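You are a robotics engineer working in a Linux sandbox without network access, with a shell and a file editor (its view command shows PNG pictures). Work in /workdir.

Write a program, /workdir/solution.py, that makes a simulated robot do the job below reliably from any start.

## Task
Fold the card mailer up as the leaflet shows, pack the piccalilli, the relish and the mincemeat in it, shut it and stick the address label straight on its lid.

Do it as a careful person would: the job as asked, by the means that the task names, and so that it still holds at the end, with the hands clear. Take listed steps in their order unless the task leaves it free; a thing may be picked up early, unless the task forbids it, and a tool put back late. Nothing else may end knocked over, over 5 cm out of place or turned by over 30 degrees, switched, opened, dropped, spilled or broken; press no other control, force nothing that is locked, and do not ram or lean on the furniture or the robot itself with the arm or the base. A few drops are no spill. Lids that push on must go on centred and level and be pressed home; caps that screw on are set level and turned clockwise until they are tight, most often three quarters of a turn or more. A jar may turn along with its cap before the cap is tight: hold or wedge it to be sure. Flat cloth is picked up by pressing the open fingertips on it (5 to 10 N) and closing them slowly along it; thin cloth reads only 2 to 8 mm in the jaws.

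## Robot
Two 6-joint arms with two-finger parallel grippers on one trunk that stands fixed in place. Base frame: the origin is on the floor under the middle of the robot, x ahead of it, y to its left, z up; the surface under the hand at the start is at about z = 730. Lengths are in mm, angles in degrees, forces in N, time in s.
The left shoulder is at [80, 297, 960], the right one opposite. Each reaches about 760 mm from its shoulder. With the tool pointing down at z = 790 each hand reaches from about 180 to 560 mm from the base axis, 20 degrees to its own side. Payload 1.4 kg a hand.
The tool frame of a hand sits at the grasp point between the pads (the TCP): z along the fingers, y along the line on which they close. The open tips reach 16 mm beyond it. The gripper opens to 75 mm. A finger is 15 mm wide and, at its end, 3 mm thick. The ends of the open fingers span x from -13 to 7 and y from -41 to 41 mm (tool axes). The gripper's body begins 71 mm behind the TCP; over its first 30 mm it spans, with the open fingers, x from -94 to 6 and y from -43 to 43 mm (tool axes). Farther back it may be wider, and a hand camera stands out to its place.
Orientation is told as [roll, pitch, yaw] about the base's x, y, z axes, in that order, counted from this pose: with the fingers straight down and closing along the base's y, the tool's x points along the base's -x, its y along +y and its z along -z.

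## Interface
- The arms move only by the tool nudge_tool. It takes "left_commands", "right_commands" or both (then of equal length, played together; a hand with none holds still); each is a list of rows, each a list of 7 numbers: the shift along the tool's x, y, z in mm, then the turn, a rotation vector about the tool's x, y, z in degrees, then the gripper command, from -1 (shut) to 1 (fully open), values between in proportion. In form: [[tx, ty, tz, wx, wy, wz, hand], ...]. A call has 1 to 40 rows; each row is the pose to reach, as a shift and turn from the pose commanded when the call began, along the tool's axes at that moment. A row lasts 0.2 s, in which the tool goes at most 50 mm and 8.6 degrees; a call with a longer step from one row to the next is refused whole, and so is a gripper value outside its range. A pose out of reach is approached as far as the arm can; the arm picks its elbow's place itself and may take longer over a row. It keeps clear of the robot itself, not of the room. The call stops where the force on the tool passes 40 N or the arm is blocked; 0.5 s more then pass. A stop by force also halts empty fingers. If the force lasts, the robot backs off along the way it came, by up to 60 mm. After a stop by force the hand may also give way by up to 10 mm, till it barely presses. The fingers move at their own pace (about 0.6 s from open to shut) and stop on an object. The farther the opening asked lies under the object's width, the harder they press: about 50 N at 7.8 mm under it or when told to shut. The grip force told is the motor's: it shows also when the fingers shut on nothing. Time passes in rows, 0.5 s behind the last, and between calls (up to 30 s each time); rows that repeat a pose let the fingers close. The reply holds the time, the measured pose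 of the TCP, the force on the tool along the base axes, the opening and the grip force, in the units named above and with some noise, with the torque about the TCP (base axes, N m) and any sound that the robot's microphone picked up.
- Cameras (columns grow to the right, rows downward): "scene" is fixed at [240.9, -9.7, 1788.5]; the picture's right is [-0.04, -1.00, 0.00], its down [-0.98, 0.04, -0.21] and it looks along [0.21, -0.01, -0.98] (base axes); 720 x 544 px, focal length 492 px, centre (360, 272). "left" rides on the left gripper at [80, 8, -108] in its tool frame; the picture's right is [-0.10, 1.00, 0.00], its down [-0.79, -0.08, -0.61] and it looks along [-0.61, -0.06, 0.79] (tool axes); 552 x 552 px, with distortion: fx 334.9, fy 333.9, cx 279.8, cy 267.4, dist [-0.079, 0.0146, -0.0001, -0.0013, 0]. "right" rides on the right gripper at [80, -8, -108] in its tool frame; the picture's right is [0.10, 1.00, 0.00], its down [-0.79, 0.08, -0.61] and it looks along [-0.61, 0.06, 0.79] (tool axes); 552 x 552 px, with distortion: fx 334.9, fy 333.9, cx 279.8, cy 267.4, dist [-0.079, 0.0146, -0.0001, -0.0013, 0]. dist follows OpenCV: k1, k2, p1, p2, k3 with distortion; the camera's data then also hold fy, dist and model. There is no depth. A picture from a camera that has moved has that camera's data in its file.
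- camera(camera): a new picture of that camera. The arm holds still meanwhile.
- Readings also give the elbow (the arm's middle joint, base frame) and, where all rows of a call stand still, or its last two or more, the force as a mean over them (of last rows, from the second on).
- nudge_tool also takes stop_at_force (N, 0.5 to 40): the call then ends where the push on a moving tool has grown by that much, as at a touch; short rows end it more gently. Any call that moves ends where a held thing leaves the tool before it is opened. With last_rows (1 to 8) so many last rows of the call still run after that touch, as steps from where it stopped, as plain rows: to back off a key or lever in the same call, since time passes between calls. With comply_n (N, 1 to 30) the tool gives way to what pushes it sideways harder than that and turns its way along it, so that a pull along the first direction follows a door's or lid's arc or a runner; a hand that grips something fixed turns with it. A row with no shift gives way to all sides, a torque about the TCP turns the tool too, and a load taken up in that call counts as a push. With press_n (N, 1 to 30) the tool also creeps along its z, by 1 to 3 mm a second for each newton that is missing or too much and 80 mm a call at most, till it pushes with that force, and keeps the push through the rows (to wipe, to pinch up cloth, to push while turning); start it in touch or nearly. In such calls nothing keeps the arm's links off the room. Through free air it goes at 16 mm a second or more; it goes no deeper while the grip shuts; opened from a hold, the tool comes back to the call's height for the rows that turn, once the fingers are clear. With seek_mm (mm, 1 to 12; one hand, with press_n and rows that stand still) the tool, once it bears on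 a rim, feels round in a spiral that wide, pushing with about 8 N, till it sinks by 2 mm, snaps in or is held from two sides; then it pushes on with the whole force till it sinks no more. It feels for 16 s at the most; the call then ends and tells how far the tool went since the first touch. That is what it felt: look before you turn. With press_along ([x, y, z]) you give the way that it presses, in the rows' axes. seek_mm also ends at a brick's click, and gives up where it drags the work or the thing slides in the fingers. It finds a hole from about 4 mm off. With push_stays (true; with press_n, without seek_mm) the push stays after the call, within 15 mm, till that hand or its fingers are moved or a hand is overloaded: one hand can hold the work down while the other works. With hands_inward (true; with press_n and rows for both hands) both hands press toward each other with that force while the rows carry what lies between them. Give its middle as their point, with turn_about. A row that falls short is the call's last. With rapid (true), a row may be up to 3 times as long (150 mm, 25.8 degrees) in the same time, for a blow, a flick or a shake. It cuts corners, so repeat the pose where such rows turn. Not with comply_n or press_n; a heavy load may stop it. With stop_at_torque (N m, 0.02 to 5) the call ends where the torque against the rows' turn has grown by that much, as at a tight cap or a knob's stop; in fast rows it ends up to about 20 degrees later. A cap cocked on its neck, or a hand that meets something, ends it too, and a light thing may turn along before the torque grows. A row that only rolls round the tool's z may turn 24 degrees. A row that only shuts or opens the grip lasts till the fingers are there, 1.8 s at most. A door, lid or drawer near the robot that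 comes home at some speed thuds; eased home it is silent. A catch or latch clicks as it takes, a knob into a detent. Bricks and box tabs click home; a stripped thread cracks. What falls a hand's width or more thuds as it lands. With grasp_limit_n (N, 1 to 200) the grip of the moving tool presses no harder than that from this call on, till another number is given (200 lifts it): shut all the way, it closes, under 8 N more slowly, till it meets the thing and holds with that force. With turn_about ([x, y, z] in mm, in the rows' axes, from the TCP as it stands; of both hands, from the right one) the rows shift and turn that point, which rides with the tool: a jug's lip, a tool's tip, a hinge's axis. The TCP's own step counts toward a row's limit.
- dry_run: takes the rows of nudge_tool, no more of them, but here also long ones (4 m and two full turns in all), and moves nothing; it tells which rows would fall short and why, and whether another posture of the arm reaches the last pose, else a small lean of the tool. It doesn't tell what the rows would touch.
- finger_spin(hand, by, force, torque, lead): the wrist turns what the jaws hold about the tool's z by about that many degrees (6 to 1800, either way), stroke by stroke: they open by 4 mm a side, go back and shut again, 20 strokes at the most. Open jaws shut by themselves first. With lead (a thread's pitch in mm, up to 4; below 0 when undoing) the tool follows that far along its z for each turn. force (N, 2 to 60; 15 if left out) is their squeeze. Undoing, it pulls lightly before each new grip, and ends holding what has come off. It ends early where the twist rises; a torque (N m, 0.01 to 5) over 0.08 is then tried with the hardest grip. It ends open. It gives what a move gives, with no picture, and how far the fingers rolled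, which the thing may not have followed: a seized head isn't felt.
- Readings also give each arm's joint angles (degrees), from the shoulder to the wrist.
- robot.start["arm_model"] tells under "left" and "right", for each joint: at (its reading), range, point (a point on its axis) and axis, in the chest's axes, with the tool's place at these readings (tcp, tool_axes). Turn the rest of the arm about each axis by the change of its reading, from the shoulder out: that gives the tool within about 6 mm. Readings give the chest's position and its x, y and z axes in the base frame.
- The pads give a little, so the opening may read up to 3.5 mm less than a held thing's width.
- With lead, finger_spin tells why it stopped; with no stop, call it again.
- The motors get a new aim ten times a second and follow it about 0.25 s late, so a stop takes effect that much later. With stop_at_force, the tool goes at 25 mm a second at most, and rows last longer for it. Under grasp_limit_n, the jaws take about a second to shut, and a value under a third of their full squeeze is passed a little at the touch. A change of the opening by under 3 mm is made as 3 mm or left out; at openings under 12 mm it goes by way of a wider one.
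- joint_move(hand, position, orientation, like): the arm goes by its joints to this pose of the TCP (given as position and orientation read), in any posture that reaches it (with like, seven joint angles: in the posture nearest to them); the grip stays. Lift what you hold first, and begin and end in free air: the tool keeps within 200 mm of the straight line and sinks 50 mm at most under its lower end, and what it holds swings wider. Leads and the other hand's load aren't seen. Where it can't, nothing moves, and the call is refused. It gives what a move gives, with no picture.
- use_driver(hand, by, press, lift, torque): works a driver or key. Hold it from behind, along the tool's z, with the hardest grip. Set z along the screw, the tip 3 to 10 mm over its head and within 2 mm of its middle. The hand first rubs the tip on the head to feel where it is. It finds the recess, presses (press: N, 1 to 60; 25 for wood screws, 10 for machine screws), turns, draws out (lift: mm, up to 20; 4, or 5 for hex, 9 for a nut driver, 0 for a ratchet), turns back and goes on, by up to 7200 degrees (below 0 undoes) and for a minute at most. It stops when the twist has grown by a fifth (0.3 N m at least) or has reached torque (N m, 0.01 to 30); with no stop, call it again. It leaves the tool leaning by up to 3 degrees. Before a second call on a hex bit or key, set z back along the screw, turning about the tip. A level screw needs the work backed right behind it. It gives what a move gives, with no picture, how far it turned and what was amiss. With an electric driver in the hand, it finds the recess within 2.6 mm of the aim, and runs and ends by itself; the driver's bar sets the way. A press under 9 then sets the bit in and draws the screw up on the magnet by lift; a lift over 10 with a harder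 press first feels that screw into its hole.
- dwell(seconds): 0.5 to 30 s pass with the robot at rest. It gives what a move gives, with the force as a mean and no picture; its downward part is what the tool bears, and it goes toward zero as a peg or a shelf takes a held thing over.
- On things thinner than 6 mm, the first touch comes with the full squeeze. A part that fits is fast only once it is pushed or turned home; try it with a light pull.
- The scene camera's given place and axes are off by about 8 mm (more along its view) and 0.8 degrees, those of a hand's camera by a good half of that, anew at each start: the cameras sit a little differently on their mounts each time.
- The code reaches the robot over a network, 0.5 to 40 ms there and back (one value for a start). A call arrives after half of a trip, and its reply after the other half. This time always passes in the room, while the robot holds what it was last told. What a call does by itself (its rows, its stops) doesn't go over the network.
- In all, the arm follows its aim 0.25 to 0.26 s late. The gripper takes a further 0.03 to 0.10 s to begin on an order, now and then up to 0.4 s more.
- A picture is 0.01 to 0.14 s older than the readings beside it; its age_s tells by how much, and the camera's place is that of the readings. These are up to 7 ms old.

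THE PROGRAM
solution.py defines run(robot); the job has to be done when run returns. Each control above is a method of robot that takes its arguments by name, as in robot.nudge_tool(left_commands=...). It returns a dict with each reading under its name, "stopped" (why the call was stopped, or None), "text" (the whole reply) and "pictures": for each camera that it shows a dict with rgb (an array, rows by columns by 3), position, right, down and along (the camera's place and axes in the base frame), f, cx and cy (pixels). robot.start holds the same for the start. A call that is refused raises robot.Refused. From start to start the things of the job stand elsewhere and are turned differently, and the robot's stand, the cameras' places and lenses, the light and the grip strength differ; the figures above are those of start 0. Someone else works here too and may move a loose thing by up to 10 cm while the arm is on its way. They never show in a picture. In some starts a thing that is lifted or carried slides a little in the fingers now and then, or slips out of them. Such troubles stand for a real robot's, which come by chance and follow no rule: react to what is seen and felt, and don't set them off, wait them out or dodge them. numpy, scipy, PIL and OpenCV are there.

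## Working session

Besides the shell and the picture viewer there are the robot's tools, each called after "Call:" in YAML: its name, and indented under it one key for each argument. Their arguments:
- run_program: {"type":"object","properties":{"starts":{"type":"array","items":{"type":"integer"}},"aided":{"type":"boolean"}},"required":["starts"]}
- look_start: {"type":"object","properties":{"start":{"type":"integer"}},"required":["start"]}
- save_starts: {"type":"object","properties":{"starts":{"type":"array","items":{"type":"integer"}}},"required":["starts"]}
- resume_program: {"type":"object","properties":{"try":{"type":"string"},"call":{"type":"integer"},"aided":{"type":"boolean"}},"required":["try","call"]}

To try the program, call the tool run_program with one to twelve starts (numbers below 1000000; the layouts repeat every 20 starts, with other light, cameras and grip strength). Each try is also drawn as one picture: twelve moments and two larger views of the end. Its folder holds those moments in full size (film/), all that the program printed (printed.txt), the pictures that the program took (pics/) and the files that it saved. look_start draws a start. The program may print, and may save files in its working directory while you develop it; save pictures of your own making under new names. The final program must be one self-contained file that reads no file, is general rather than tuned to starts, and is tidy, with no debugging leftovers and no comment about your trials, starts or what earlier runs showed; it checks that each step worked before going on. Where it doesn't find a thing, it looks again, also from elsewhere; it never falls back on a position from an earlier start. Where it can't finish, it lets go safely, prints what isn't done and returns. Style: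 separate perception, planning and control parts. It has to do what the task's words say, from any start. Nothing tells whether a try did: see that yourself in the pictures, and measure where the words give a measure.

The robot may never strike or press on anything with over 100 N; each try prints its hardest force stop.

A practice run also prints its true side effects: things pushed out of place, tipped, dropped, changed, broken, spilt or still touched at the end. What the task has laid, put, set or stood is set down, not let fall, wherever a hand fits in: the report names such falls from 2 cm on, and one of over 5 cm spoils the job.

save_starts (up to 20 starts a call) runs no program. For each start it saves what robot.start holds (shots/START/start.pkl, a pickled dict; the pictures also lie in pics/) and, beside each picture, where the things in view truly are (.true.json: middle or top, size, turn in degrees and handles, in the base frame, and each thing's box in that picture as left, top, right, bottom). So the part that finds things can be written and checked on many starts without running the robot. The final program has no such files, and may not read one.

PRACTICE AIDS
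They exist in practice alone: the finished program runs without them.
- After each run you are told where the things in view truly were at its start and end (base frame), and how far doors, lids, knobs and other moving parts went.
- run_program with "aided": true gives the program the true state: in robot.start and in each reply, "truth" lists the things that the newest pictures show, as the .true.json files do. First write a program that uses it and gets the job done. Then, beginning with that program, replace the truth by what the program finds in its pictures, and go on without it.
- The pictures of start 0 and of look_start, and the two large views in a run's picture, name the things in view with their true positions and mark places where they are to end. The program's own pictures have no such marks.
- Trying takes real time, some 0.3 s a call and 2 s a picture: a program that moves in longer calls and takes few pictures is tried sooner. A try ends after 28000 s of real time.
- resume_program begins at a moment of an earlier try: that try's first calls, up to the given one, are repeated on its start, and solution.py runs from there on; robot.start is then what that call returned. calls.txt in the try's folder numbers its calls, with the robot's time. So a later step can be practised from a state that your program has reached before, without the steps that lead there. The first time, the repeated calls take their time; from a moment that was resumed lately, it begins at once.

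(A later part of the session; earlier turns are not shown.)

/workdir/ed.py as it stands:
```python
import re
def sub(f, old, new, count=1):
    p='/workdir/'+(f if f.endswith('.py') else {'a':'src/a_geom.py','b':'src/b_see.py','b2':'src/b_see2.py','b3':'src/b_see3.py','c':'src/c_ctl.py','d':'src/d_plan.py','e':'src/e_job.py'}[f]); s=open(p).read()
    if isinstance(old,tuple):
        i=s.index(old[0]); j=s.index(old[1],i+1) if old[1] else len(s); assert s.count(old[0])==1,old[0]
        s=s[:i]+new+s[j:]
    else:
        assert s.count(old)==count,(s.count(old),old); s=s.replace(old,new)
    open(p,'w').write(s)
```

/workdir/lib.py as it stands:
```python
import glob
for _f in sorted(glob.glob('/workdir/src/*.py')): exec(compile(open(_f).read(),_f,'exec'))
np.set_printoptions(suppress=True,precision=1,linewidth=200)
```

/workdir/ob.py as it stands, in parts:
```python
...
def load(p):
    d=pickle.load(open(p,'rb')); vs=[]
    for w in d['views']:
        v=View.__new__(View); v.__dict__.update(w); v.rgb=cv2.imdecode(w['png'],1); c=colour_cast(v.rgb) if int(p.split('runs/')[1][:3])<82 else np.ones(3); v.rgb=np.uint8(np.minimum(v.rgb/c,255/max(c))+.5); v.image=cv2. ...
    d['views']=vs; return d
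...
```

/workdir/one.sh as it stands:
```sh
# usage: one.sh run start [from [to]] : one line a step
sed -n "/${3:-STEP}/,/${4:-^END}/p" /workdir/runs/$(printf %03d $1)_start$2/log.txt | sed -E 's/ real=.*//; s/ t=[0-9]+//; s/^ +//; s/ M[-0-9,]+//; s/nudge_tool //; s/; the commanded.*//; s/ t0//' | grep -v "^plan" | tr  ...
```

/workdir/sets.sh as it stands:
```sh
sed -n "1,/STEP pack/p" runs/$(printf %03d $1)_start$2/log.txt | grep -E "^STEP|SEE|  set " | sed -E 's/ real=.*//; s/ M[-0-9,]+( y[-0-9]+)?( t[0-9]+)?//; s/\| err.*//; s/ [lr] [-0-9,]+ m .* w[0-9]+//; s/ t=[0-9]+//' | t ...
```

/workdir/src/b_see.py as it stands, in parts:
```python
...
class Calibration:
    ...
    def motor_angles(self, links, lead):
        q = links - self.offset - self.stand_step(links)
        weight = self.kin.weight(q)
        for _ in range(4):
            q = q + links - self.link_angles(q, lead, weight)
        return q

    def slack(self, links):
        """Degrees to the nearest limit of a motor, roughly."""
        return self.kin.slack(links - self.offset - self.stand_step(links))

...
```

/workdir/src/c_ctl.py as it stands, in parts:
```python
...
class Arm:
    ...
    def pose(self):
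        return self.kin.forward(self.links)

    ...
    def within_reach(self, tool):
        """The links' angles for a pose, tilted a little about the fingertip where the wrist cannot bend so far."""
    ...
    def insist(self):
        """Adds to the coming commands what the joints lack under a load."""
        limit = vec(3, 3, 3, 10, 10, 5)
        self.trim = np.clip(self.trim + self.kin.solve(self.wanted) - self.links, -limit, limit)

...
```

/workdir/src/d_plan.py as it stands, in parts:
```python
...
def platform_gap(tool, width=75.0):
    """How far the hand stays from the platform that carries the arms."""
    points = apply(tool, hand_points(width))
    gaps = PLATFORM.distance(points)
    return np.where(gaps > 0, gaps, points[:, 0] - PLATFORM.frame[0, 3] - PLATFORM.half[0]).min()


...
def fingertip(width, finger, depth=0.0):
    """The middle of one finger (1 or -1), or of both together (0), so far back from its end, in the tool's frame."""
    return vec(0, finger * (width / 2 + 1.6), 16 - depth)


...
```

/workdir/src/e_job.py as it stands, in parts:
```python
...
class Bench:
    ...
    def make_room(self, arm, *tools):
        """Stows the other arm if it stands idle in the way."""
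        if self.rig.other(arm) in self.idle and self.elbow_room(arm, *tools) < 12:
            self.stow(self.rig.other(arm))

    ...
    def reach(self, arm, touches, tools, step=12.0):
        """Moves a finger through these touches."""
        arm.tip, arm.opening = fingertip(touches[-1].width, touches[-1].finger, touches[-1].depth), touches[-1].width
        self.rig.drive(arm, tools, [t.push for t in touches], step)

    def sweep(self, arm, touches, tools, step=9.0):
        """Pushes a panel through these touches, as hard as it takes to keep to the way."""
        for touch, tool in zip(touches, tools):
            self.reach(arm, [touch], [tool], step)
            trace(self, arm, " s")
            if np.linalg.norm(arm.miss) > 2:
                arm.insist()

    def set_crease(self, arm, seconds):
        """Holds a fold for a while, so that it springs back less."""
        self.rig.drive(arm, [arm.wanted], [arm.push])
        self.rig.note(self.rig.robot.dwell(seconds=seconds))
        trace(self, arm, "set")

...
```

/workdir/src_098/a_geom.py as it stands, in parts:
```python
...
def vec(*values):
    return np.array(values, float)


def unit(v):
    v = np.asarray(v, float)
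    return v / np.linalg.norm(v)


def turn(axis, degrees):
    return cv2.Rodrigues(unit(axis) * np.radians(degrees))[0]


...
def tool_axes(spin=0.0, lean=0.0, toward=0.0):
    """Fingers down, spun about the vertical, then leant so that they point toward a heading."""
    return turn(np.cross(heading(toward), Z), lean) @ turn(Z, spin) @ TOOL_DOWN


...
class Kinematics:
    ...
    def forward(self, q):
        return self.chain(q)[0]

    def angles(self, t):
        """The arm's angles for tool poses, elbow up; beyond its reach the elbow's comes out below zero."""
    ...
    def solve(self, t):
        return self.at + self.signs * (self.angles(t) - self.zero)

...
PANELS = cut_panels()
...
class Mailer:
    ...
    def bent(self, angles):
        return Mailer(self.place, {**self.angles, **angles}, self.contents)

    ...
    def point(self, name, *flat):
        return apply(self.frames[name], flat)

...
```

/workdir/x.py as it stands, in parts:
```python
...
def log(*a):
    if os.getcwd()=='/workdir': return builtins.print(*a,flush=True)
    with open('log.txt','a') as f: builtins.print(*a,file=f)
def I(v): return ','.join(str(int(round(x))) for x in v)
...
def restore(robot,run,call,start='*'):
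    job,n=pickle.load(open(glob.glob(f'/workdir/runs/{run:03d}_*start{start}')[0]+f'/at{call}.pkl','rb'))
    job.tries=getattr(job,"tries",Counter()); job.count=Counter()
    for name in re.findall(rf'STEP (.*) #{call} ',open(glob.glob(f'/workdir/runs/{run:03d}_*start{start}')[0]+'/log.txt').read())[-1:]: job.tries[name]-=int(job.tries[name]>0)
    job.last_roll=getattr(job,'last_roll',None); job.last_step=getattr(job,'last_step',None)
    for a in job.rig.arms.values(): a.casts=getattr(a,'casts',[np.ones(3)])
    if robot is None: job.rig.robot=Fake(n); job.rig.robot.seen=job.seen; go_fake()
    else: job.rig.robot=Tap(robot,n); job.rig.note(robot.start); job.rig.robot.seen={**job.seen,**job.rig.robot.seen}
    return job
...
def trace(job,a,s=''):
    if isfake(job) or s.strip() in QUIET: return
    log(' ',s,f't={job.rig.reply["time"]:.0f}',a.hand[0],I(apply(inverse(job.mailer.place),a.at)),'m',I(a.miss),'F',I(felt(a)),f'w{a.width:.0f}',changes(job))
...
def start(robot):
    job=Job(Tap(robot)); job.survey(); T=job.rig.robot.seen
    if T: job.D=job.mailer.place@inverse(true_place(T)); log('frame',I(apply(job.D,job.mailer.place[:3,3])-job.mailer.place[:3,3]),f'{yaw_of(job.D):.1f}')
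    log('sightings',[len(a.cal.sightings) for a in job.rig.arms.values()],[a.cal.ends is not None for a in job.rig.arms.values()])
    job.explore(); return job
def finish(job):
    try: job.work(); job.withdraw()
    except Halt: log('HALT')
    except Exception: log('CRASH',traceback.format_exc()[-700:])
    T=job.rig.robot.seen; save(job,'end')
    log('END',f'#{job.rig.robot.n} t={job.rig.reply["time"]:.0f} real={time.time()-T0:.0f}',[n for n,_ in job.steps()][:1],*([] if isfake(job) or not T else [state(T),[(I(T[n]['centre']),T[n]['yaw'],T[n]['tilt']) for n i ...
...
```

```bash
cd /workdir && cat > t.py <<'E'
from ed import sub
sub('c',('''    def command(self, tool, push):''','''        leeway = max('''),'''    def aim(self, links, push):
        """The pose to command so that the links come to these angles and the fingertip exerts this force."""
        effort = self.effort(links, push)
        lag = self.FRICTION * self.way + effort / self.STIFFNESS
        motors = self.cal.motor_angles(links, np.tanh(lag / 0.3)) + self.cal.GIVE * effort
        return self.kin.forward(motors + lag + self.bias + self.trim)

    def command(self, tool, push):
        links = self.within_reach(tool)
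        self.way = np.clip(self.way + (links - self.kin.solve(self.wanted)) / 0.1, -1, 1)
        self.wanted, self.push = tool, push
        told = self.aim(links, push)
''')
sub('d','''def front_wall_stroke(''','''def edge_pinch(arm, place, y, roll, x, z):
    """The pose in which the hand spans the flat front wall, with its far fingertip at this point of the floor."""
    axes = turn(Y, roll) @ tool_axes(-90 * arm.side)
    return place @ pose(axes, vec(x, y, z) - axes @ arm.tip)


def edge_pinches(arms, place, force):
    """The hands and the places along the front wall for pinching it; first those that leave room to press."""
    def cost(way):
        arm, y = way
        arm.tip = fingertip(65, arm.side)
        tool = edge_pinch(arm, place, y, -4, -37, 0)
        gap = platform_gap(arm.aim(arm.kin.solve(tool), -force * Z))
        return 40 * max(15 - gap, 0) + abs(abs(tool[1, 3] - arm.kin.base[1]) - 227)
    return sorted(((arm, y) for arm in arms for y in (-35, 35)), key=cost)


def front_wall_stroke(''')
sub('e',('''        rig, arm, place = self.rig, self.right, self.mailer.place
        y = 35''','''        self.make_room(arm, tool(26'''),'''        rig, place, failed = self.rig, self.mailer.place, self.tries["raise the front edge"] - 1
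        arm, y = edge_pinches((self.left, self.right), place, 26)[failed // 3]

        def tool(roll, x, z):
            return edge_pinch(arm, place, y, roll - 1.5 * (failed % 3), x, z)

        arm.tip = fingertip(75, arm.side)
''')
sub('e','fingertip(67, -1)','fingertip(67, arm.side)')
sub('e','fingertip(65, -1)','fingertip(65, arm.side)')
sub('e','fingertip(arm.width, -1)','fingertip(arm.width, arm.side)')
E
python t.py; cat > t2.py <<'E'
from x import *
for d in sorted(glob.glob('runs/102_*')):
    s=d.split('start')[1]; c=re.findall(r'STEP raise the front edge #(\d+)',open(d+'/log.txt').read())[0]
    job=restore(None,102,int(c),s); p=job.mailer.place
    out=[]
    for a,y in edge_pinches((job.left,job.right),p,26):
        t=edge_pinch(a,p,y,-4,-37,0); out.append(f'{a.hand[0]}{y}:{platform_gap(a.aim(a.kin.solve(t),-26*Z)):.0f}/s{a.cal.slack(a.kin.solve(edge_pinch(a,p,y,26,-37,0))):.0f}')
    print(s,I(p[:2,3]),*out)
E
OMP_NUM_THREADS=1 python t2.py
```

```text
305 341,-41 l-35:30/s4 l35:12/s21 r35:10/s19 r-35:-3/s27
306 385,-9 r-35:40/s19 l35:44/s12 r35:49/s7 l-35:52/s-6
307 356,18 l35:20/s21 r-35:18/s22 l-35:29/s11 r35:33/s10
311 401,-31 r-35:60/s8 l35:60/s7 r35:66/s-7 l-35:71/s-17
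312 444,-101 r35:88/s3 r-35:83/s12 l35:114/s-24 l-35:109/s-41
315 401,22 l35:54/s18 r-35:79/s-3 l-35:58/s7 r35:88/s-16
316 340,-52 l35:19/s11 l-35:35/s-7 r35:-11/s29 r-35:-16/s35
317 386,6 l35:56/s11 r-35:36/s19 l-35:62/s-7 r35:45/s-1
318 342,-105 l35:23/s-4 r35:10/s20 l-35:40/s-21 r-35:7/s25
319 347,-145 l35:25/s-14 l-35:30/s-32 r35:10/s27 r-35:6/s31
320 387,20 l35:41/s16 r-35:50/s8 l-35:49/s3 r35:61/s-9
321 342,-124 l35:29/s-12 l-35:41/s-21 r35:3/s25 r-35:-1/s29
```

```bash
cd /workdir && for s in 305 311 315 317 318 306 307 312; do echo == $s; awk '/STEP fold the tuck/{f=1} /STEP stick/{exit} f' runs/102_start$s/log.txt | grep -E "STEP|SEE|call" | sed -E 's/ real=.*//; s/ t=[0-9]+//; s/ M[-0-9,]+//; s/ (bw|fw|lbe|lfe|lin|low|lwt|rbe|rfe|rin|row|rwt)=[0-9]+//g; s/STEP //; s/ t0//; s/ SEE #[0-9]+//' | awk '/^ /{printf "%s",$0;next}{printf "\n%s",$0}END{print ""}' | cut -c1-170; done
```

```text
== 305

fold the tuck flap #521 y-92 llw=92 lid=-24 rlw=91 tf=50 | err 0,0,0 
shut the lid #538 y-91 llw=92 lid=56 rlw=91 tf=21 | err -1,-1,0 
open the lid again #565 y-91 llw=92 lid=-27 rlw=91 tf=20 | err -2,0,0 
fold the tuck flap #584 y-91 llw=92 lid=-30 rlw=91 tf=53 | err 0,-1,0 
shut the lid #601 y-90 llw=92 lid=92 rlw=91 | err 0,2,0 lid~85 tf~88 llw~99 rlw~87
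== 311

fold the tuck flap #538 y-91 llw=91 lid=-27 rlw=90 tf=49 | err 0,-1,0 rlw~85 rwt~90
shut the lid #554 y-89 llw=91 lid=54 rlw=90 tf=41 | err 0,0,-1 tf~37 rlw~85 rwt~90
open the lid again #581 y-89 llw=91 lid=-25 rlw=90 tf=41 | err 0,-1,0 rwt~90
fold the tuck flap #600 y-89 llw=91 lid=-25 rlw=90 tf=57 | err -1,-1,0 rwt~90
shut the lid #616 y-89 llw=91 rlw=90 | err 0,1,0 lid~85 tf~88 rwt~90
== 315

fold the tuck flap #514 y-91 llw=92 lid=-26 rlw=92 tf=52 | err -1,-1,0 rwt~90 rin~90
shut the lid #531 y-91 llw=92 lid=56 rlw=92 tf=21 | err 0,0,1 rwt~90 rin~90
open the lid again #558 y-90 llw=92 lid=-24 rlw=92 tf=21 | err -1,-1,0 rwt~90 rin~90
fold the tuck flap #577 y-90 llw=92 lid=-24 rlw=92 tf=53 | err -1,-1,0 rlw~88 rwt~90 rin~90
shut the lid #592 y-90 llw=92 lid=56 rlw=92 tf=20 | err -1,-1,0 rlw~87 rwt~90 rin~90
open the lid again #619 y-90 llw=92 lid=-25 rlw=92 tf=20 | err -1,-1,0 rwt~90 rin~90
fold the tuck flap #638 y-90 llw=92 lid=-25 rlw=92 tf=55 | err -1,0,0 rlw~87 rwt~90 rin~90
shut the lid #655 y-88 llw=92 lid=54 rlw=92 tf=42 | err 0,-1,0 rlw~87 rwt~90
open the lid again #680 y-88 llw=92 lid=-24 rlw=92 tf=42 | err -1,0,0 rlw~87 rwt~90
fold the tuck flap #699 y-88 llw=92 lid=-24 rlw=92 tf=58 | err -2,0,1 rlw~87 rwt~90
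shut the lid #713 y-87 llw=92 rlw=92 | err 0,-1,0 lid~89 tf~86 llw~99 rlw~87 rwt~90
== 317

fold the tuck flap #531 y-91 llw=91 lid=-22 rlw=91 tf=49 | err 0,-1,0 rwt~90 rin~90
shut the lid #548 y-91 llw=91 lid=54 rlw=91 tf=42 | err 0,1,0 llw~99 rwt~90 rin~90
open the lid again #575 y-90 llw=91 lid=-26 rlw=90 tf=42 | err 0,0,0 rwt~90 rin~90
fold the tuck flap #594 y-90 llw=91 lid=-26 rlw=90 tf=57 | err 0,0,0 rlw~86 rwt~90 rin~90
shut the lid #611 y-90 llw=91 lid=92 rlw=90 | err 1,1,0 tf~84 rlw~86 rwt~90 rin~90
== 318

fold the tuck flap #515 y-91 llw=89 lid=-25 rlw=88 tf=51 | err 0,-1,0 
shut the lid #530   call 542 nudge_tool stopped in row 3 (right hand): the force on the tool passed its limit at 43 N (the readings are from after the stop); the commande
open the lid again #559 y-90 llw=89 lid=-23 rlw=88 tf=42 | err 0,-1,0 
fold the tuck flap #578 y-90 llw=89 lid=-23 rlw=88 tf=58 | err 0,0,0 
shut the lid #592 y-91 llw=89 lid=11 rlw=88 tf=75 | err 0,0,0 
shut the lid #618 y-91 llw=89 rlw=89 | err 0,-2,0 lid~92 tf~84
== 306

fold the tuck flap #481 y-91 llw=90 lid=-22 rlw=92 tf=49 | err -1,1,0 rlw~87 rwt~90 rin~90
shut the lid #497 y-91 llw=90 lid=92 rlw=92 | err -1,1,0 lid~85 tf~89 rlw~87 rwt~90 rin~90
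== 307

fold the tuck flap #501 y-92 llw=92 lid=-23 rlw=91 tf=50 | err -1,0,0 
shut the lid #517 y-91 llw=92 rlw=91 | err 0,-1,-1 lid~93 tf~83
== 312

fold the tuck flap #558 y-92 llw=91 lid=-25 rlw=89 tf=49 | err -1,0,0 rlw~85 rwt~90 rin~90
shut the lid #573 y-91 llw=91 rlw=89 | err -1,-1,-1 lid~85 tf~88 rlw~85 rwt~90 rin~90
```

```bash
cd /workdir && cat > t.py <<'E'
from ed import sub
sub('d',('''        tool = edge_pinch(arm, place, y, -4, -37, 0)''','''def front_wall_stroke('''),'''        flat, lifted = (arm.kin.solve(edge_pinch(arm, place, y, roll, -37, 0)) for roll in (-4, 26))
        gap, slack = platform_gap(arm.aim(flat, -force * Z)), arm.cal.slack(lifted)
        return 4 * max(15 - gap, 0) + 0.1 * max(20 - slack, 0) ** 2 + 0.2 * abs(y)
    return sorted(((arm, y) for arm in arms for y in (-65, -35, 35, 65)), key=cost)


''')
E
python t.py; sed -i 's/,p,26):/,p,26)[:4]:/' t2.py; OMP_NUM_THREADS=1 python t2.py; for s in 305 311 306; do echo == $s; awk '/STEP shut/{f++} f==1&&/SEE/{exit} f==1' runs/102_start$s/log.txt | sed -E 's/ real=.*//; s/ t=[0-9]+//; s/ M[-0-9,]+//; s/ (bw|fw|lbe|lfe|lin|low|lwt|rbe|rfe|rin|row|rwt)=[0-9]+//g' | cut -c1-100; done
```

```text
305 341,-41 r65:17/s14 l35:12/s21 r35:10/s19 l-35:30/s4
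306 385,-9 r-35:40/s19 l35:44/s12 r-65:38/s22 l65:41/s16
307 356,18 l35:20/s21 r-35:18/s22 l65:18/s24 l-35:29/s11
311 401,-31 l65:57/s12 r-65:58/s11 r-35:60/s8 l35:60/s7
312 444,-101 r-35:83/s12 r-65:81/s14 r35:88/s3 r65:90/s-6
315 401,22 l35:54/s18 l65:53/s21 l-35:58/s7 r-65:76/s2
316 340,-52 l35:19/s11 l65:15/s16 r65:5/s26 l-35:35/s-7
317 386,6 r-35:36/s19 r-65:34/s22 l35:56/s11 l65:54/s14
318 342,-105 r65:13/s17 r35:10/s20 l65:18/s6 r-35:7/s25
319 347,-145 r35:10/s27 r65:11/s25 r-35:6/s31 r-65:4/s32
320 387,20 l35:41/s16 l65:39/s19 r-65:46/s13 r-35:50/s8
321 342,-124 l65:26/s9 r35:3/s25 r65:5/s23 r-35:-1/s29
== 305
STEP shut the lid #538
   plan l 24 |88/20/-92 |89/30/81 85/32/108
  hold l -26,93,52 m -1,1,-1 F 0,-1,-18 w0
   s r 83,-19,163 m -1,1,-6 F 0,0,1 w36 lid=-22 tf=51
   s r 30,-20,164 m 4,0,-2 F -1,-1,0 w36 lid=3 tf=53
   s r -14,-21,142 m 5,-1,5 F 0,0,-1 w36 lid=27 tf=65
   s r -44,-22,106 m -8,-2,-3 F 3,0,-3 w36 lid=50 tf=76
   s r -51,-22,82 m -11,-2,-5 F 6,1,-3 w36 lid=66 tf=87
   s r -53,-22,69 m -12,-2,-4 F 10,2,-6 w36 lid=75 tf=86
   s r -55,-23,59 m -10,-3,1 F 18,7,-14 w36 lid=81 tf=76
   down r -23,-20,63 m -13,0,-13 F 10,4,-14 w36 y-91 lid=84 tf=68
   down r -20,-21,62 m -9,0,-8 F 9,4,-14 w36 lid=86 tf=54
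   down r -15,-20,59 m -1,0,-4 F 6,3,-13 w35 lid=91 tf=26
   down r -15,-20,59 m 6,0,3 F 5,3,-13 w35 tf=25
  set r -15,-18,58 m 6,1,2 F 6,3,-22 w35 lid=92
== 311
STEP shut the lid #554
   plan l 19 |90/14/-136 |90/40/84 84/41/103
  hold l 20,92,54 m 0,0,1 F 0,0,-18 w0
   s r 87,-13,173 m -3,7,6 F -1,-1,0 w36 lid=-26
   s r 33,-21,162 m 7,-2,-3 F -1,-1,-1 w36 tf=66
   s r -21,-21,133 m -3,-1,-2 F 1,-1,-2 w36 lid=30 tf=72
   s r -32,-21,114 m 2,-1,7 F 2,0,-4 w36 lid=41 tf=89
   s r -48,-21,78 m -10,-1,-7 F 5,-1,-3 w37 lid=64 tf=93
   s r -47,-21,75 m -9,-1,3 F 9,0,-5 w37 lid=68 tf=92
   s r -48,-22,63 m -6,-2,5 F 12,0,-7 w37 y-90 lid=76 tf=84
   down r -19,-23,60 m -8,-3,-14 F 5,0,-10 w37 lid=84 tf=68
   down r -16,-23,59 m -4,-3,-10 F 4,1,-10 w36 lid=87 tf=44
   down r -16,-24,61 m -3,-4,-4 F 5,3,-12 w36 lid=88 tf=37
   down r -15,-24,61 m 5,-4,3 F 4,3,-13 w36 tf=31
  set r -13,-23,62 m 7,-3,4 F 4,4,-22 w36 y-89 tf=25
== 306
STEP shut the lid #497
   plan l 25 |85/28/-48 |90/30/82 86/32/109
  hold l 16,93,53 m -4,1,0 F 1,-1,-18 w0 
   s r 77,-15,175 m -2,5,5 F 0,-1,0 w36 lid=-21 tf=50
   s r 34,-22,163 m 8,-2,-3 F 0,0,-1 w36 tf=65
   s r -19,-22,136 m 0,-2,0 F 1,0,-2 w36 lid=28 tf=72
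   s r -40,-24,107 m -5,-4,-1 F 3,0,-3 w36 lid=47 tf=81
   s r -49,-25,80 m -9,-4,-7 F 6,2,-4 w36 lid=63 tf=91
   s r -45,-24,68 m -4,-4,-4 F 7,2,-4 w36 lid=70 tf=106
   s r -46,-24,55 m -1,-4,-3 F 8,3,-3 w36 lid=78 tf=107
   down r -13,-22,71 m -4,-1,-6 F 0,2,-5 w36 lid=80 tf=97
   down r -11,-21,64 m 1,-1,-7 F -1,1,-3 w36 lid=84 tf=94
   down r -11,-20,55 m 3,0,-8 F 0,1,-3 w36 lid=91 tf=88
   down r -11,-21,53 m 9,-1,-3 F 1,2,-5 w36 lid=92
  set r -10,-19,53 m 10,0,-3 F 1,2,-14 w36
```

```bash
cd /workdir && cat > t.py <<'E'
from ed import sub
sub('e',('''    def sweep(self, arm, touches, tools, step=9.0):''','''    def set_crease('''),'''    def sweep(self, arm, touches, tools, step=9.0, attempts=1):
        """Pushes a panel through these touches, as hard as it takes to keep to the way."""
        for touch, tool in zip(touches, tools):
            for _ in range(attempts):
                self.reach(arm, [touch], [tool], step)
                trace(self, arm, " s")
                miss = np.linalg.norm(arm.miss)
                if miss > 2:
                    arm.insist()
                if miss < 3.5:
                    break

''')
sub('e','self.sweep(arm, touches[1:last], tools[1:last])','self.sweep(arm, touches[1:last], tools[1:last], attempts=3)')
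sub('d',('CURLING = ','SHUTTING = '),'''CURLING = ((-8, 53, 5, 233), (5, 61, 12, 234), (20, 82, 22, 236), (29, 99, 28, 239), (34, 109, 32, 241), (44, 112, 36, 241),
           (54, 114, 36, 240), (65, 111, 36, 237))
''')
E
python t.py
cat > solution.py <<'E'
import sys; sys.path.insert(0,'/workdir')
from x import *
def run(robot):
    HALT.update({'open the lid again','stick the label on',('shut the lid',2)})
    t=robot.start['time']
    for d in glob.glob('/workdir/runs/102_*'):
        for c,u in re.findall(r'STEP .* #(\d+) t=(\d+)',open(d+'/log.txt').read()):
            if abs(int(u)-t)<1.5:
                job=pickle.load(open(f'{d}/at{c}.pkl','rb'))[0]
                if np.abs(np.array(job.rig.reply['left_position'])-robot.start['left_position']).max()<1: return finish(restore(robot,102,int(c),d.split('start')[1]))
    print('no match')
E
cp solution.py dev_resume.py
```

```text
(no output)
```

Call:
resume_program:
  try: "102_start315"
  call: 531
  aided: true

```text
start 315: the program ran to its end; ended at 1236 s after 47 calls; force stops 0; side effects: none; picture: runs/103_start315/film.png
truly, at the start (base frame, mm): card mailer middle [401.0, 22.0, 740.0], turned -91.0 degrees; piccalilli middle [306.0, 264.0, 758.0], turned 97.0 degrees; card mailer inside top [405.0, 22.0, 742.0], turned -91.0 degrees; relish middle [340.0, 346.0, 758.0], turned 78.0 degrees; mincemeat middle [582.0, 310.0, 758.0], turned -76.0 degrees; address label middle [513.0, -314.0, 814.0], turned -91.0 degrees; label feeder middle [565.0, -315.0, 776.0], turned -91.0 degrees; card mailer right inner wall middle [399.0, -154.0, 740.0], turned to -0.0 degrees (shut 90.0, open 0.0); card mailer right wall top middle [399.0, -125.0, 740.0], turned to -0.0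 degrees (shut 90.0, open 0.0); card mailer right front ear middle [323.0, -86.0, 740.0], turned to -0.0 degrees (shut 90.0, open 0.0); card mailer right outer wall middle [400.0, -95.0, 740.0], turned to 0.0 degrees (shut 90.0, open 0.0); card mailer right back ear middle [476.0, -88.0, 740.0], turned to 0.0 degrees (shut 90.0, open 0.0); card mailer left inner wall middle [404.0, 199.0, 740.0], turned to -0.0 degrees (shut 90.0, open 0.0)
truly, at the end (base frame, mm): address label middle [513.0, -314.0, 814.0], turned -91.0 degrees; card mailer left wall top middle [383.0, 128.0, 794.0], turned to 90.1 degrees (shut 90.0, open 0.0); card mailer right wall top middle [381.0, -48.0, 794.0], turned to 85.0 degrees (shut 90.0, open 0.0); card mailer left lid wing middle [384.0, 119.0, 772.0], turned to 91.8 degrees (shut 90.0, open 0.0); card mailer right lid wing middle [381.0, -39.0, 772.0], turned to 92.1 degrees (shut 90.0, open 0.0); card mailer left outer wall middle [383.0, 131.0, 767.0], turned to 89.5 degrees (shut 90.0, open 0.0); card mailer left inner wall middle [383.0, 124.0, 768.0], turned to 89.1 degrees (shut 90.0, open 0.0); card mailer right outer wall middle [381.0, -51.0, 767.0], turned to 89.5 degrees (shut 90.0, open 0.0); card mailer right inner wall middle [381.0, -44.0, 768.0], turned to 94.2 degrees (shut 90.0, open 0.0); card mailer lid middle [382.0, 40.0, 791.0], turned to 91.5 degrees (shut 90.0, open 0.0); card mailer front wall middle [330.0, 41.0, 767.0], turned to 89.3 degrees (shut 90.0, open 0.0); card mailer tuck flap middle [333.0, 41.0, 766.0], turned to 88.0 degrees (shut 90.0, open 0.0); card mailer back wall middle [433.0, 39.0, 767.0], turned to 91.1 degrees (shut 90.0, open 0.0); parcel project board middle [468.0, 21.0,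 734.0], turned -91.0 degrees; label feeder middle [565.0, -315.0, 776.0], turned -91.0 degrees
truly, parts that move: card mailer right inner wall turns from 90 (shut) to 0 (open) degrees: -0 at the start, -0 to 108.5 on the way, 94.2 at the end; card mailer right wall top turns from 90 (shut) to 0 (open) degrees: -0 at the start, -0 to 98.9 on the way, 85 at the end; card mailer right front ear turns from 90 (shut) to 0 (open) degrees: -0 at the start, -2.7 to 166.2 on the way, 89.4 at the end; card mailer right outer wall turns from 90 (shut) to 0 (open) degrees: 0 at the start, 0 to 90.5 on the way, 89.5 at the end; card mailer right back ear turns from 90 (shut) to 0 (open) degrees: 0 at the start, -41 to 155.7 on the way, 89.4 at the end; card mailer left inner wall turns from 90 (shut) to 0 (open) degrees: -0 at the start, -0 to 107.8 on the way, 89.1 at the end; card mailer left wall top turns from 90 (shut) to 0 (open) degrees: -0 at the start, -0.3 to 99.4 on the way, 90.1 at the end; card mailer left front ear turns from 90 (shut) to 0 (open) degrees: -0 at the start, -2.7 to 163.6 on the way, 89.4 at the end
```

```bash
cd /workdir; cat > tr.sh <<'E'
sed -E 's/ real=.*//; s/ t=[0-9]+//; s/ M[-0-9,]+//; s/ (bw|fw|lbe|lfe|lin|low|lwt|rbe|rfe|rin|row|rwt)[=~][0-9]+//g' $(ls -d /workdir/runs/${1:-}* | tail -1)/log.txt | cut -c1-100
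E
sh tr.sh
```

```text
STEP shut the lid #531
   plan l 25 |88/14/-46 |91/40/84 85/41/103
  hold l -28,93,52 m -3,1,-1 F 0,0,-17 w0 y-91 t0 llw=92 lid=-26 tf=52
   s r 88,-12,172 m -2,8,6 F 0,0,0 w36 rlw=92
   s r 90,-18,170 m 1,2,4 F 1,0,-1 w36 
   s r 88,-20,162 m -1,0,-4 F 1,0,0 w36 lid=-25 tf=57
   s r 50,-25,168 m 3,-5,-5 F 0,0,0 w36 lid=-9 tf=58
   s r 45,-26,167 m -2,-6,-6 F -1,0,2 w36 lid=-6
   s r 41,-22,175 m -5,-2,2 F 0,0,1 w36 lid=-10
   s r 19,-21,165 m 3,-1,-1 F 0,1,0 w36 tf=68
   s r -20,-21,140 m -3,-1,-1 F 1,1,-2 w36 lid=21 tf=79
   s r -20,-22,140 m -3,-2,-1 F 2,1,-3 w36 tf=80
   s r -17,-21,141 m -1,-1,0 F 2,1,-3 w36 lid=19 tf=82
   s r -22,-22,122 m 8,-2,3 F 2,1,-3 w36 lid=26 tf=104
   s r -21,-21,123 m 8,-1,4 F 0,1,-3 w36 
   s r -25,-20,122 m 4,0,3 F 0,1,-4 w36 lid=27 tf=100
   s r -41,-17,101 m -9,4,-4 F 2,1,-3 w36 lid=42
   s r -40,-17,99 m -8,3,-6 F 2,-1,0 w36 lid=43 tf=103
   s r -38,-16,99 m -6,4,-6 F 0,-4,4 w36 lid=42 tf=105
   s r -28,-18,99 m 11,1,11 F 0,-4,2 w36 lid=36 tf=118
   s r -27,-19,99 m 11,1,11 F 0,-2,-1 w36 
   s r -28,-19,98 m 10,1,9 F -1,-1,-3 w36 lid=37
   s r -39,-20,76 m 2,0,4 F 1,1,-4 w37 lid=55 tf=113
   s r -42,-21,71 m -1,-1,-1 F 1,1,-4 w37 lid=60 tf=110
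   s r -49,-20,56 m -4,0,-2 F 3,2,-5 w36 lid=73 tf=102
   call 561 nudge_tool stopped in row 1 (right hand): the held thing left the tool; the commanded po
   s r -46,-19,56 m -1,1,-2 F 3,-2,0 w36 lid=72 tf=110
   down r -27,-30,59 m -18,-9,-18 F -1,0,-4 w36 lid=88 tf=92
   down r -28,-31,54 m -16,-10,-17 F -1,-1,-2 w36 lid=91 tf=88
   down r -28,-31,53 m -14,-11,-11 F 0,0,-5 w36 lid=92
   down r -27,-31,54 m -7,-11,-4 F 1,2,-7 w36 
  set r -25,-31,55 m -5,-11,-3 F 1,2,-15 w36 
 SEE #578 y-91 t0 llw=92 rlw=92 | err -1,0,0 lid~85 tf~88 rlw~88
STEP stick the label on #578
HALT
END #578
```

```bash
cd /workdir && cat > t.py <<'E'
from ed import sub
sub('e',('''    def sweep(self, arm, touches, tools, step=9.0, attempts=1):''','''    def set_crease('''),'''    def sweep(self, arm, touches, tools, step=9.0):
        """Pushes a panel through these touches, as hard as it takes to keep to the way."""
        for touch, tool in zip(touches, tools):
            self.reach(arm, [touch], [tool], step)
            trace(self, arm, " s")
            if np.linalg.norm(arm.miss) > 2:
                arm.insist()

''')
sub('e','self.sweep(arm, touches[1:last], tools[1:last], attempts=3)','self.curl_flap(arm, touches[1:last], tools[1:last])')
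sub('e','''    def shut(self):''','''    def curl_flap(self, arm, touches, tools):
        """Brings the lid over, pushing the tuck flap toward the lid's hinge as hard as it takes to keep to the way."""
        hinge, more, arm.trim = self.mailer.point("lid", *PANELS["lid"].hinge), 0.0, np.zeros(6)
        for touch, tool in zip(touches, tools):
            inward = unit((hinge - touch.point) * (1, 0, 1))
            for _ in range(4):
                self.reach(arm, [touch._replace(push=touch.push + more * inward)], [tool], 9)
                lack = -arm.miss @ inward
                trace(self, arm, f"curl {more:.0f} {lack:.0f}")
                if lack < 2 or more > 9 or touch.mailer.angles["tuck flap"] < 90:
                    break
                more += min(0.5 * lack, 3)

    def shut(self):''')
E
python t.py
```

```text
(no output)
```

Call:
resume_program:
  try: "102_start315"
  call: 531
  aided: true

```text
start 315: the program ran to its end; ended at 1219 s after 29 calls; force stops 0; side effects: none; picture: runs/104_start315/film.png
truly, at the start (base frame, mm): card mailer middle [401.0, 22.0, 740.0], turned -91.0 degrees; piccalilli middle [306.0, 264.0, 758.0], turned 97.0 degrees; card mailer inside top [405.0, 22.0, 742.0], turned -91.0 degrees; relish middle [340.0, 346.0, 758.0], turned 78.0 degrees; mincemeat middle [582.0, 310.0, 758.0], turned -76.0 degrees; address label middle [513.0, -314.0, 814.0], turned -91.0 degrees; label feeder middle [565.0, -315.0, 776.0], turned -91.0 degrees; card mailer right inner wall middle [399.0, -154.0, 740.0], turned to -0.0 degrees (shut 90.0, open 0.0); card mailer right wall top middle [399.0, -125.0, 740.0], turned to -0.0 degrees (shut 90.0, open 0.0); card mailer right front ear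 middle [323.0, -86.0, 740.0], turned to -0.0 degrees (shut 90.0, open 0.0); card mailer right outer wall middle [400.0, -95.0, 740.0], turned to 0.0 degrees (shut 90.0, open 0.0); card mailer right back ear middle [476.0, -88.0, 740.0], turned to 0.0 degrees (shut 90.0, open 0.0); card mailer left inner wall middle [404.0, 199.0, 740.0], turned to -0.0 degrees (shut 90.0, open 0.0)
truly, at the end (base frame, mm): address label middle [513.0, -314.0, 814.0], turned -91.0 degrees; card mailer right wall top middle [380.0, -48.0, 794.0], turned to 85.0 degrees (shut 90.0, open 0.0); card mailer left wall top middle [383.0, 128.0, 794.0], turned to 90.0 degrees (shut 90.0, open 0.0); card mailer right lid wing middle [381.0, -39.0, 772.0], turned to 92.1 degrees (shut 90.0, open 0.0); card mailer left lid wing middle [383.0, 119.0, 772.0], turned to 91.8 degrees (shut 90.0, open 0.0); card mailer right outer wall middle [380.0, -51.0, 767.0], turned to 89.5 degrees (shut 90.0, open 0.0); card mailer right inner wall middle [380.0, -44.0, 768.0], turned to 94.2 degrees (shut 90.0, open 0.0); card mailer left outer wall middle [383.0, 131.0, 767.0], turned to 89.5 degrees (shut 90.0, open 0.0); card mailer left inner wall middle [383.0, 124.0, 768.0], turned to 89.2 degrees (shut 90.0, open 0.0); card mailer lid middle [382.0, 40.0, 791.0], turned to 91.3 degrees (shut 90.0, open 0.0); card mailer front wall middle [330.0, 41.0, 767.0], turned to 89.2 degrees (shut 90.0, open 0.0); card mailer tuck flap middle [333.0, 41.0, 766.0], turned to 88.2 degrees (shut 90.0, open 0.0); card mailer back wall middle [432.0, 39.0, 767.0], turned to 91.2 degrees (shut 90.0, open 0.0); parcel project board middle [468.0, 21.0, 734.0], turned -91.0 degrees; label feeder middle [565.0, -315.0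, 776.0], turned -91.0 degrees
truly, parts that move: card mailer right inner wall turns from 90 (shut) to 0 (open) degrees: -0 at the start, -0 to 94.2 on the way, 94.2 at the end; card mailer right wall top turns from 90 (shut) to 0 (open) degrees: -0 at the start, -0 to 85 on the way, 85 at the end; card mailer right front ear turns from 90 (shut) to 0 (open) degrees: -0 at the start, -0 to 89.4 on the way, 89.4 at the end; card mailer right outer wall turns from 90 (shut) to 0 (open) degrees: 0 at the start, 0 to 89.5 on the way, 89.5 at the end; card mailer right back ear turns from 90 (shut) to 0 (open) degrees: 0 at the start, 0 to 89.4 on the way, 89.4 at the end; card mailer left inner wall turns from 90 (shut) to 0 (open) degrees: -0 at the start, -0 to 89.2 on the way, 89.2 at the end; card mailer right lid wing turns from 90 (shut) to 0 (open) degrees: 92.1 at the start, 92.1 to 92.1 on the way, 92.1 at the end; card mailer left lid wing turns from 90 (shut) to 0 (open) degrees: 91.8 at the start, 91.8 to 91.8 on the way, 91.8 at the end
```

```bash
cd /workdir; sh tr.sh
```

```text
STEP shut the lid #531
   plan l 25 |88/14/-46 |91/40/84 85/41/103
  hold l -28,93,52 m -3,2,-1 F 0,0,-17 w0 y-91 t0 llw=92 lid=-26 tf=52
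  curl 0 6 r 88,-12,173 m -1,8,7 F 0,0,0 w36 rlw=92
  curl 0 -4 r 47,-18,169 m 1,2,-4 F -1,-1,1 w36 lid=-9 tf=58
  curl 0 -2 r 15,-20,163 m -1,0,-2 F 0,0,0 w36 lid=6 tf=59
  curl 0 1 r -19,-20,141 m -2,0,-1 F 2,1,-3 w36 lid=24 tf=74
  curl 0 0 r -28,-21,120 m 1,-1,1 F 2,1,-4 w36 lid=34 tf=94
  curl 0 -1 r -30,-19,107 m 2,1,2 F 3,1,-3 w36 lid=35 tf=109
  curl 0 -7 r -28,-19,95 m 10,1,7 F 2,0,-2 w36 lid=38 tf=121
  curl 0 -15 r -23,-18,88 m 19,2,15 F 3,1,-4 w36 lid=39 tf=130
  curl 0 -18 r -26,-18,76 m 20,2,18 F 3,1,-5 w36 lid=47 tf=132
   down r -15,-22,71 m -5,-2,-6 F -1,0,-5 w36 lid=78 tf=100
   down r -15,-23,63 m -4,-3,-8 F -2,-1,-3 w36 lid=84 tf=95
   down r -17,-23,57 m -3,-3,-7 F -1,-1,-3 w36 lid=89 tf=90
   down r -16,-24,54 m 4,-4,-3 F -1,0,-6 w36 lid=91 tf=88
  set r -16,-24,56 m 4,-4,-2 F 0,1,-14 w36 
 SEE #560 y-91 t0 llw=92 lid=91 rlw=92 tf=88 | err -1,-1,0
STEP stick the label on #560
HALT
END #560
```

```bash
cd /workdir && cat > t.py <<'E'
from ed import sub
sub('e','self.curl_flap(arm, touches[1:last], tools[1:last])','self.sweep(arm, touches[1:last], tools[1:last])')
sub('e',('    def curl_flap(','    def shut(self):'),'')
sub('d',('CURLING = ','SHUTTING = '),'''CURLING = ((-8, 53, 5, 233), (5, 61, 12, 234), (16, 75, 20, 235), (23, 88, 24, 237), (28, 99, 28, 239), (33, 107, 32, 240),
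           (39, 111, 36, 240), (45, 113, 36, 240), (51, 114, 36, 240), (58, 113, 36, 239), (65, 111, 36, 237))
''')
sub('d','''        moments = vec(1.8, 2.6) * [bent.angles[name] - mailer.angles[name] for name in creases]''',
'''        moments = np.minimum(vec(1.8, 2.6) * [bent.angles[name] - mailer.angles[name] for name in creases], (180, 140))''')
E
python t.py; sed -i 's/| cut -c1-100/| sed -E "s,F [-0-9\\,]+ w3., ," | cut -c1-70/' tr.sh
```

```text
(no output)
```

Call:
resume_program:
  try: "102_start315"
  call: 531
  aided: true

```text
start 315: the program ran to its end; ended at 1226 s after 36 calls; force stops 0; side effects: none; picture: runs/105_start315/film.png
truly, at the start (base frame, mm): card mailer middle [401.0, 22.0, 740.0], turned -91.0 degrees; piccalilli middle [306.0, 264.0, 758.0], turned 97.0 degrees; card mailer inside top [405.0, 22.0, 742.0], turned -91.0 degrees; relish middle [340.0, 346.0, 758.0], turned 78.0 degrees; mincemeat middle [582.0, 310.0, 758.0], turned -76.0 degrees; address label middle [513.0, -314.0, 814.0], turned -91.0 degrees; label feeder middle [565.0, -315.0, 776.0], turned -91.0 degrees; card mailer right inner wall middle [399.0, -154.0, 740.0], turned to -0.0 degrees (shut 90.0, open 0.0); card mailer right wall top middle [399.0, -125.0, 740.0], turned to -0.0 degrees (shut 90.0, open 0.0); card mailer right front ear middle [323.0, -86.0, 740.0], turned to -0.0 degrees (shut 90.0, open 0.0); card mailer right outer wall middle [400.0, -95.0, 740.0], turned to 0.0 degrees (shut 90.0, open 0.0); card mailer right back ear middle [476.0, -88.0, 740.0], turned to 0.0 degrees (shut 90.0, open 0.0); card mailer left inner wall middle [404.0, 199.0, 740.0], turned to -0.0 degrees (shut 90.0, open 0.0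)
truly, at the end (base frame, mm): card mailer middle [382.0, 40.0, 740.0], turned -91.0 degrees; address label middle [513.0, -314.0, 814.0], turned -91.0 degrees; card mailer right wall top middle [380.0, -48.0, 794.0], turned to 85.0 degrees (shut 90.0, open 0.0); card mailer left wall top middle [383.0, 128.0, 794.0], turned to 90.1 degrees (shut 90.0, open 0.0); card mailer right lid wing middle [381.0, -39.0, 772.0], turned to 92.1 degrees (shut 90.0, open 0.0); card mailer left lid wing middle [384.0, 119.0, 772.0], turned to 91.8 degrees (shut 90.0, open 0.0); card mailer right outer wall middle [380.0, -51.0, 767.0], turned to 89.5 degrees (shut 90.0, open 0.0); card mailer right inner wall middle [380.0, -44.0, 768.0], turned to 94.2 degrees (shut 90.0, open 0.0); card mailer left outer wall middle [383.0, 131.0, 767.0], turned to 89.5 degrees (shut 90.0, open 0.0); card mailer left inner wall middle [383.0, 124.0, 768.0], turned to 89.1 degrees (shut 90.0, open 0.0); card mailer lid middle [382.0, 40.0, 791.0], turned to 91.5 degrees (shut 90.0, open 0.0); card mailer front wall middle [330.0, 41.0, 767.0], turned to 89.3 degrees (shut 90.0, open 0.0); card mailer tuck flap middle [333.0, 41.0, 766.0], turned to 88.0 degrees (shut 90.0, open 0.0); card mailer back wall middle [433.0, 39.0, 767.0], turned to 91.1 degrees (shut 90.0, open 0.0); parcel project board middle [468.0, 21.0, 734.0], turned -91.0 degrees; label feeder middle [565.0, -315.0, 776.0], turned -91.0 degrees
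truly, parts that move: card mailer right inner wall turns from 90 (shut) to 0 (open) degrees: -0 at the start, -0 to 94.2 on the way, 94.2 at the end; card mailer right wall top turns from 90 (shut) to 0 (open) degrees: -0 at the start, -0 to 85 on the way, 85 at the end; card mailer right front ear turns from 90 (shut) to 0 (open) degrees: -0 at the start, -0 to 89.4 on the way, 89.4 at the end; card mailer right outer wall turns from 90 (shut) to 0 (open) degrees: 0 at the start, 0 to 89.5 on the way, 89.5 at the end; card mailer right back ear turns from 90 (shut) to 0 (open) degrees: 0 at the start, 0 to 89.4 on the way, 89.4 at the end; card mailer left inner wall turns from 90 (shut) to 0 (open) degrees: -0 at the start, -0 to 89.2 on the way, 89.1 at the end; card mailer right lid wing turns from 90 (shut) to 0 (open) degrees: 92.1 at the start, 92.1 to 92.1 on the way, 92.1 at the end; card mailer left lid wing turns from 90 (shut) to 0 (open) degrees: 91.8 at the start, 91.8 to 91.8 on the way, 91.8 at the end
```

```bash
cd /workdir; sed -i 's/"s,F \[-0-9\\,\]+ w3., ,"/"s#F [-0-9,]+ w3. ##"/' tr.sh; sh tr.sh
```

```text
STEP shut the lid #531
   plan l 25 |88/14/-46 |91/40/84 85/41/103
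  hold l -28,93,52 m -3,1,-1 F 0,0,-17 w0 y-91 t0 llw=92 lid=-26 tf=52
   s r 87,-12,173 m -2,8,7 rlw=92
   s r 50,-24,166 m 3,-4,-7 lid=-9 tf=60
   s r 14,-26,161 m -2,-6,-5 lid=8
   s r -11,-26,148 m -2,-6,-1 lid=21 tf=65
   s r -20,-26,134 m 1,-6,0 lid=27 tf=83
   s r -32,-26,114 m -5,-6,-6 lid=38 tf=96
   s r -26,-14,114 m 6,6,5 lid=29 tf=109
   s r -30,-14,108 m 5,6,10 lid=34 tf=110
   s r -33,-13,97 m 5,7,9 lid=41 tf=112
   s r -37,-13,85 m 3,7,7 lid=49 tf=114
   s r -43,-13,74 m 0,7,6 lid=59 tf=109
   s r -49,-14,60 m -3,6,2 lid=70 tf=103
   call 551 nudge_tool stopped in row 5 (right hand): the held thing l
   down r -14,-23,71 m -5,-3,-7 lid=78 tf=99
   down r -24,-28,55 m -12,-7,-16 lid=90 tf=89
   down r -24,-28,54 m -11,-7,-11 lid=91 tf=88
   down r -23,-27,54 m -3,-7,-4 lid=92
  set r -21,-28,55 m -1,-8,-2 
 SEE #567 y-91 t0 llw=92 lid=92 rlw=92 tf=88 | err -1,0,0 lid~85 rlw~8
STEP stick the label on #567
HALT
END #567
```

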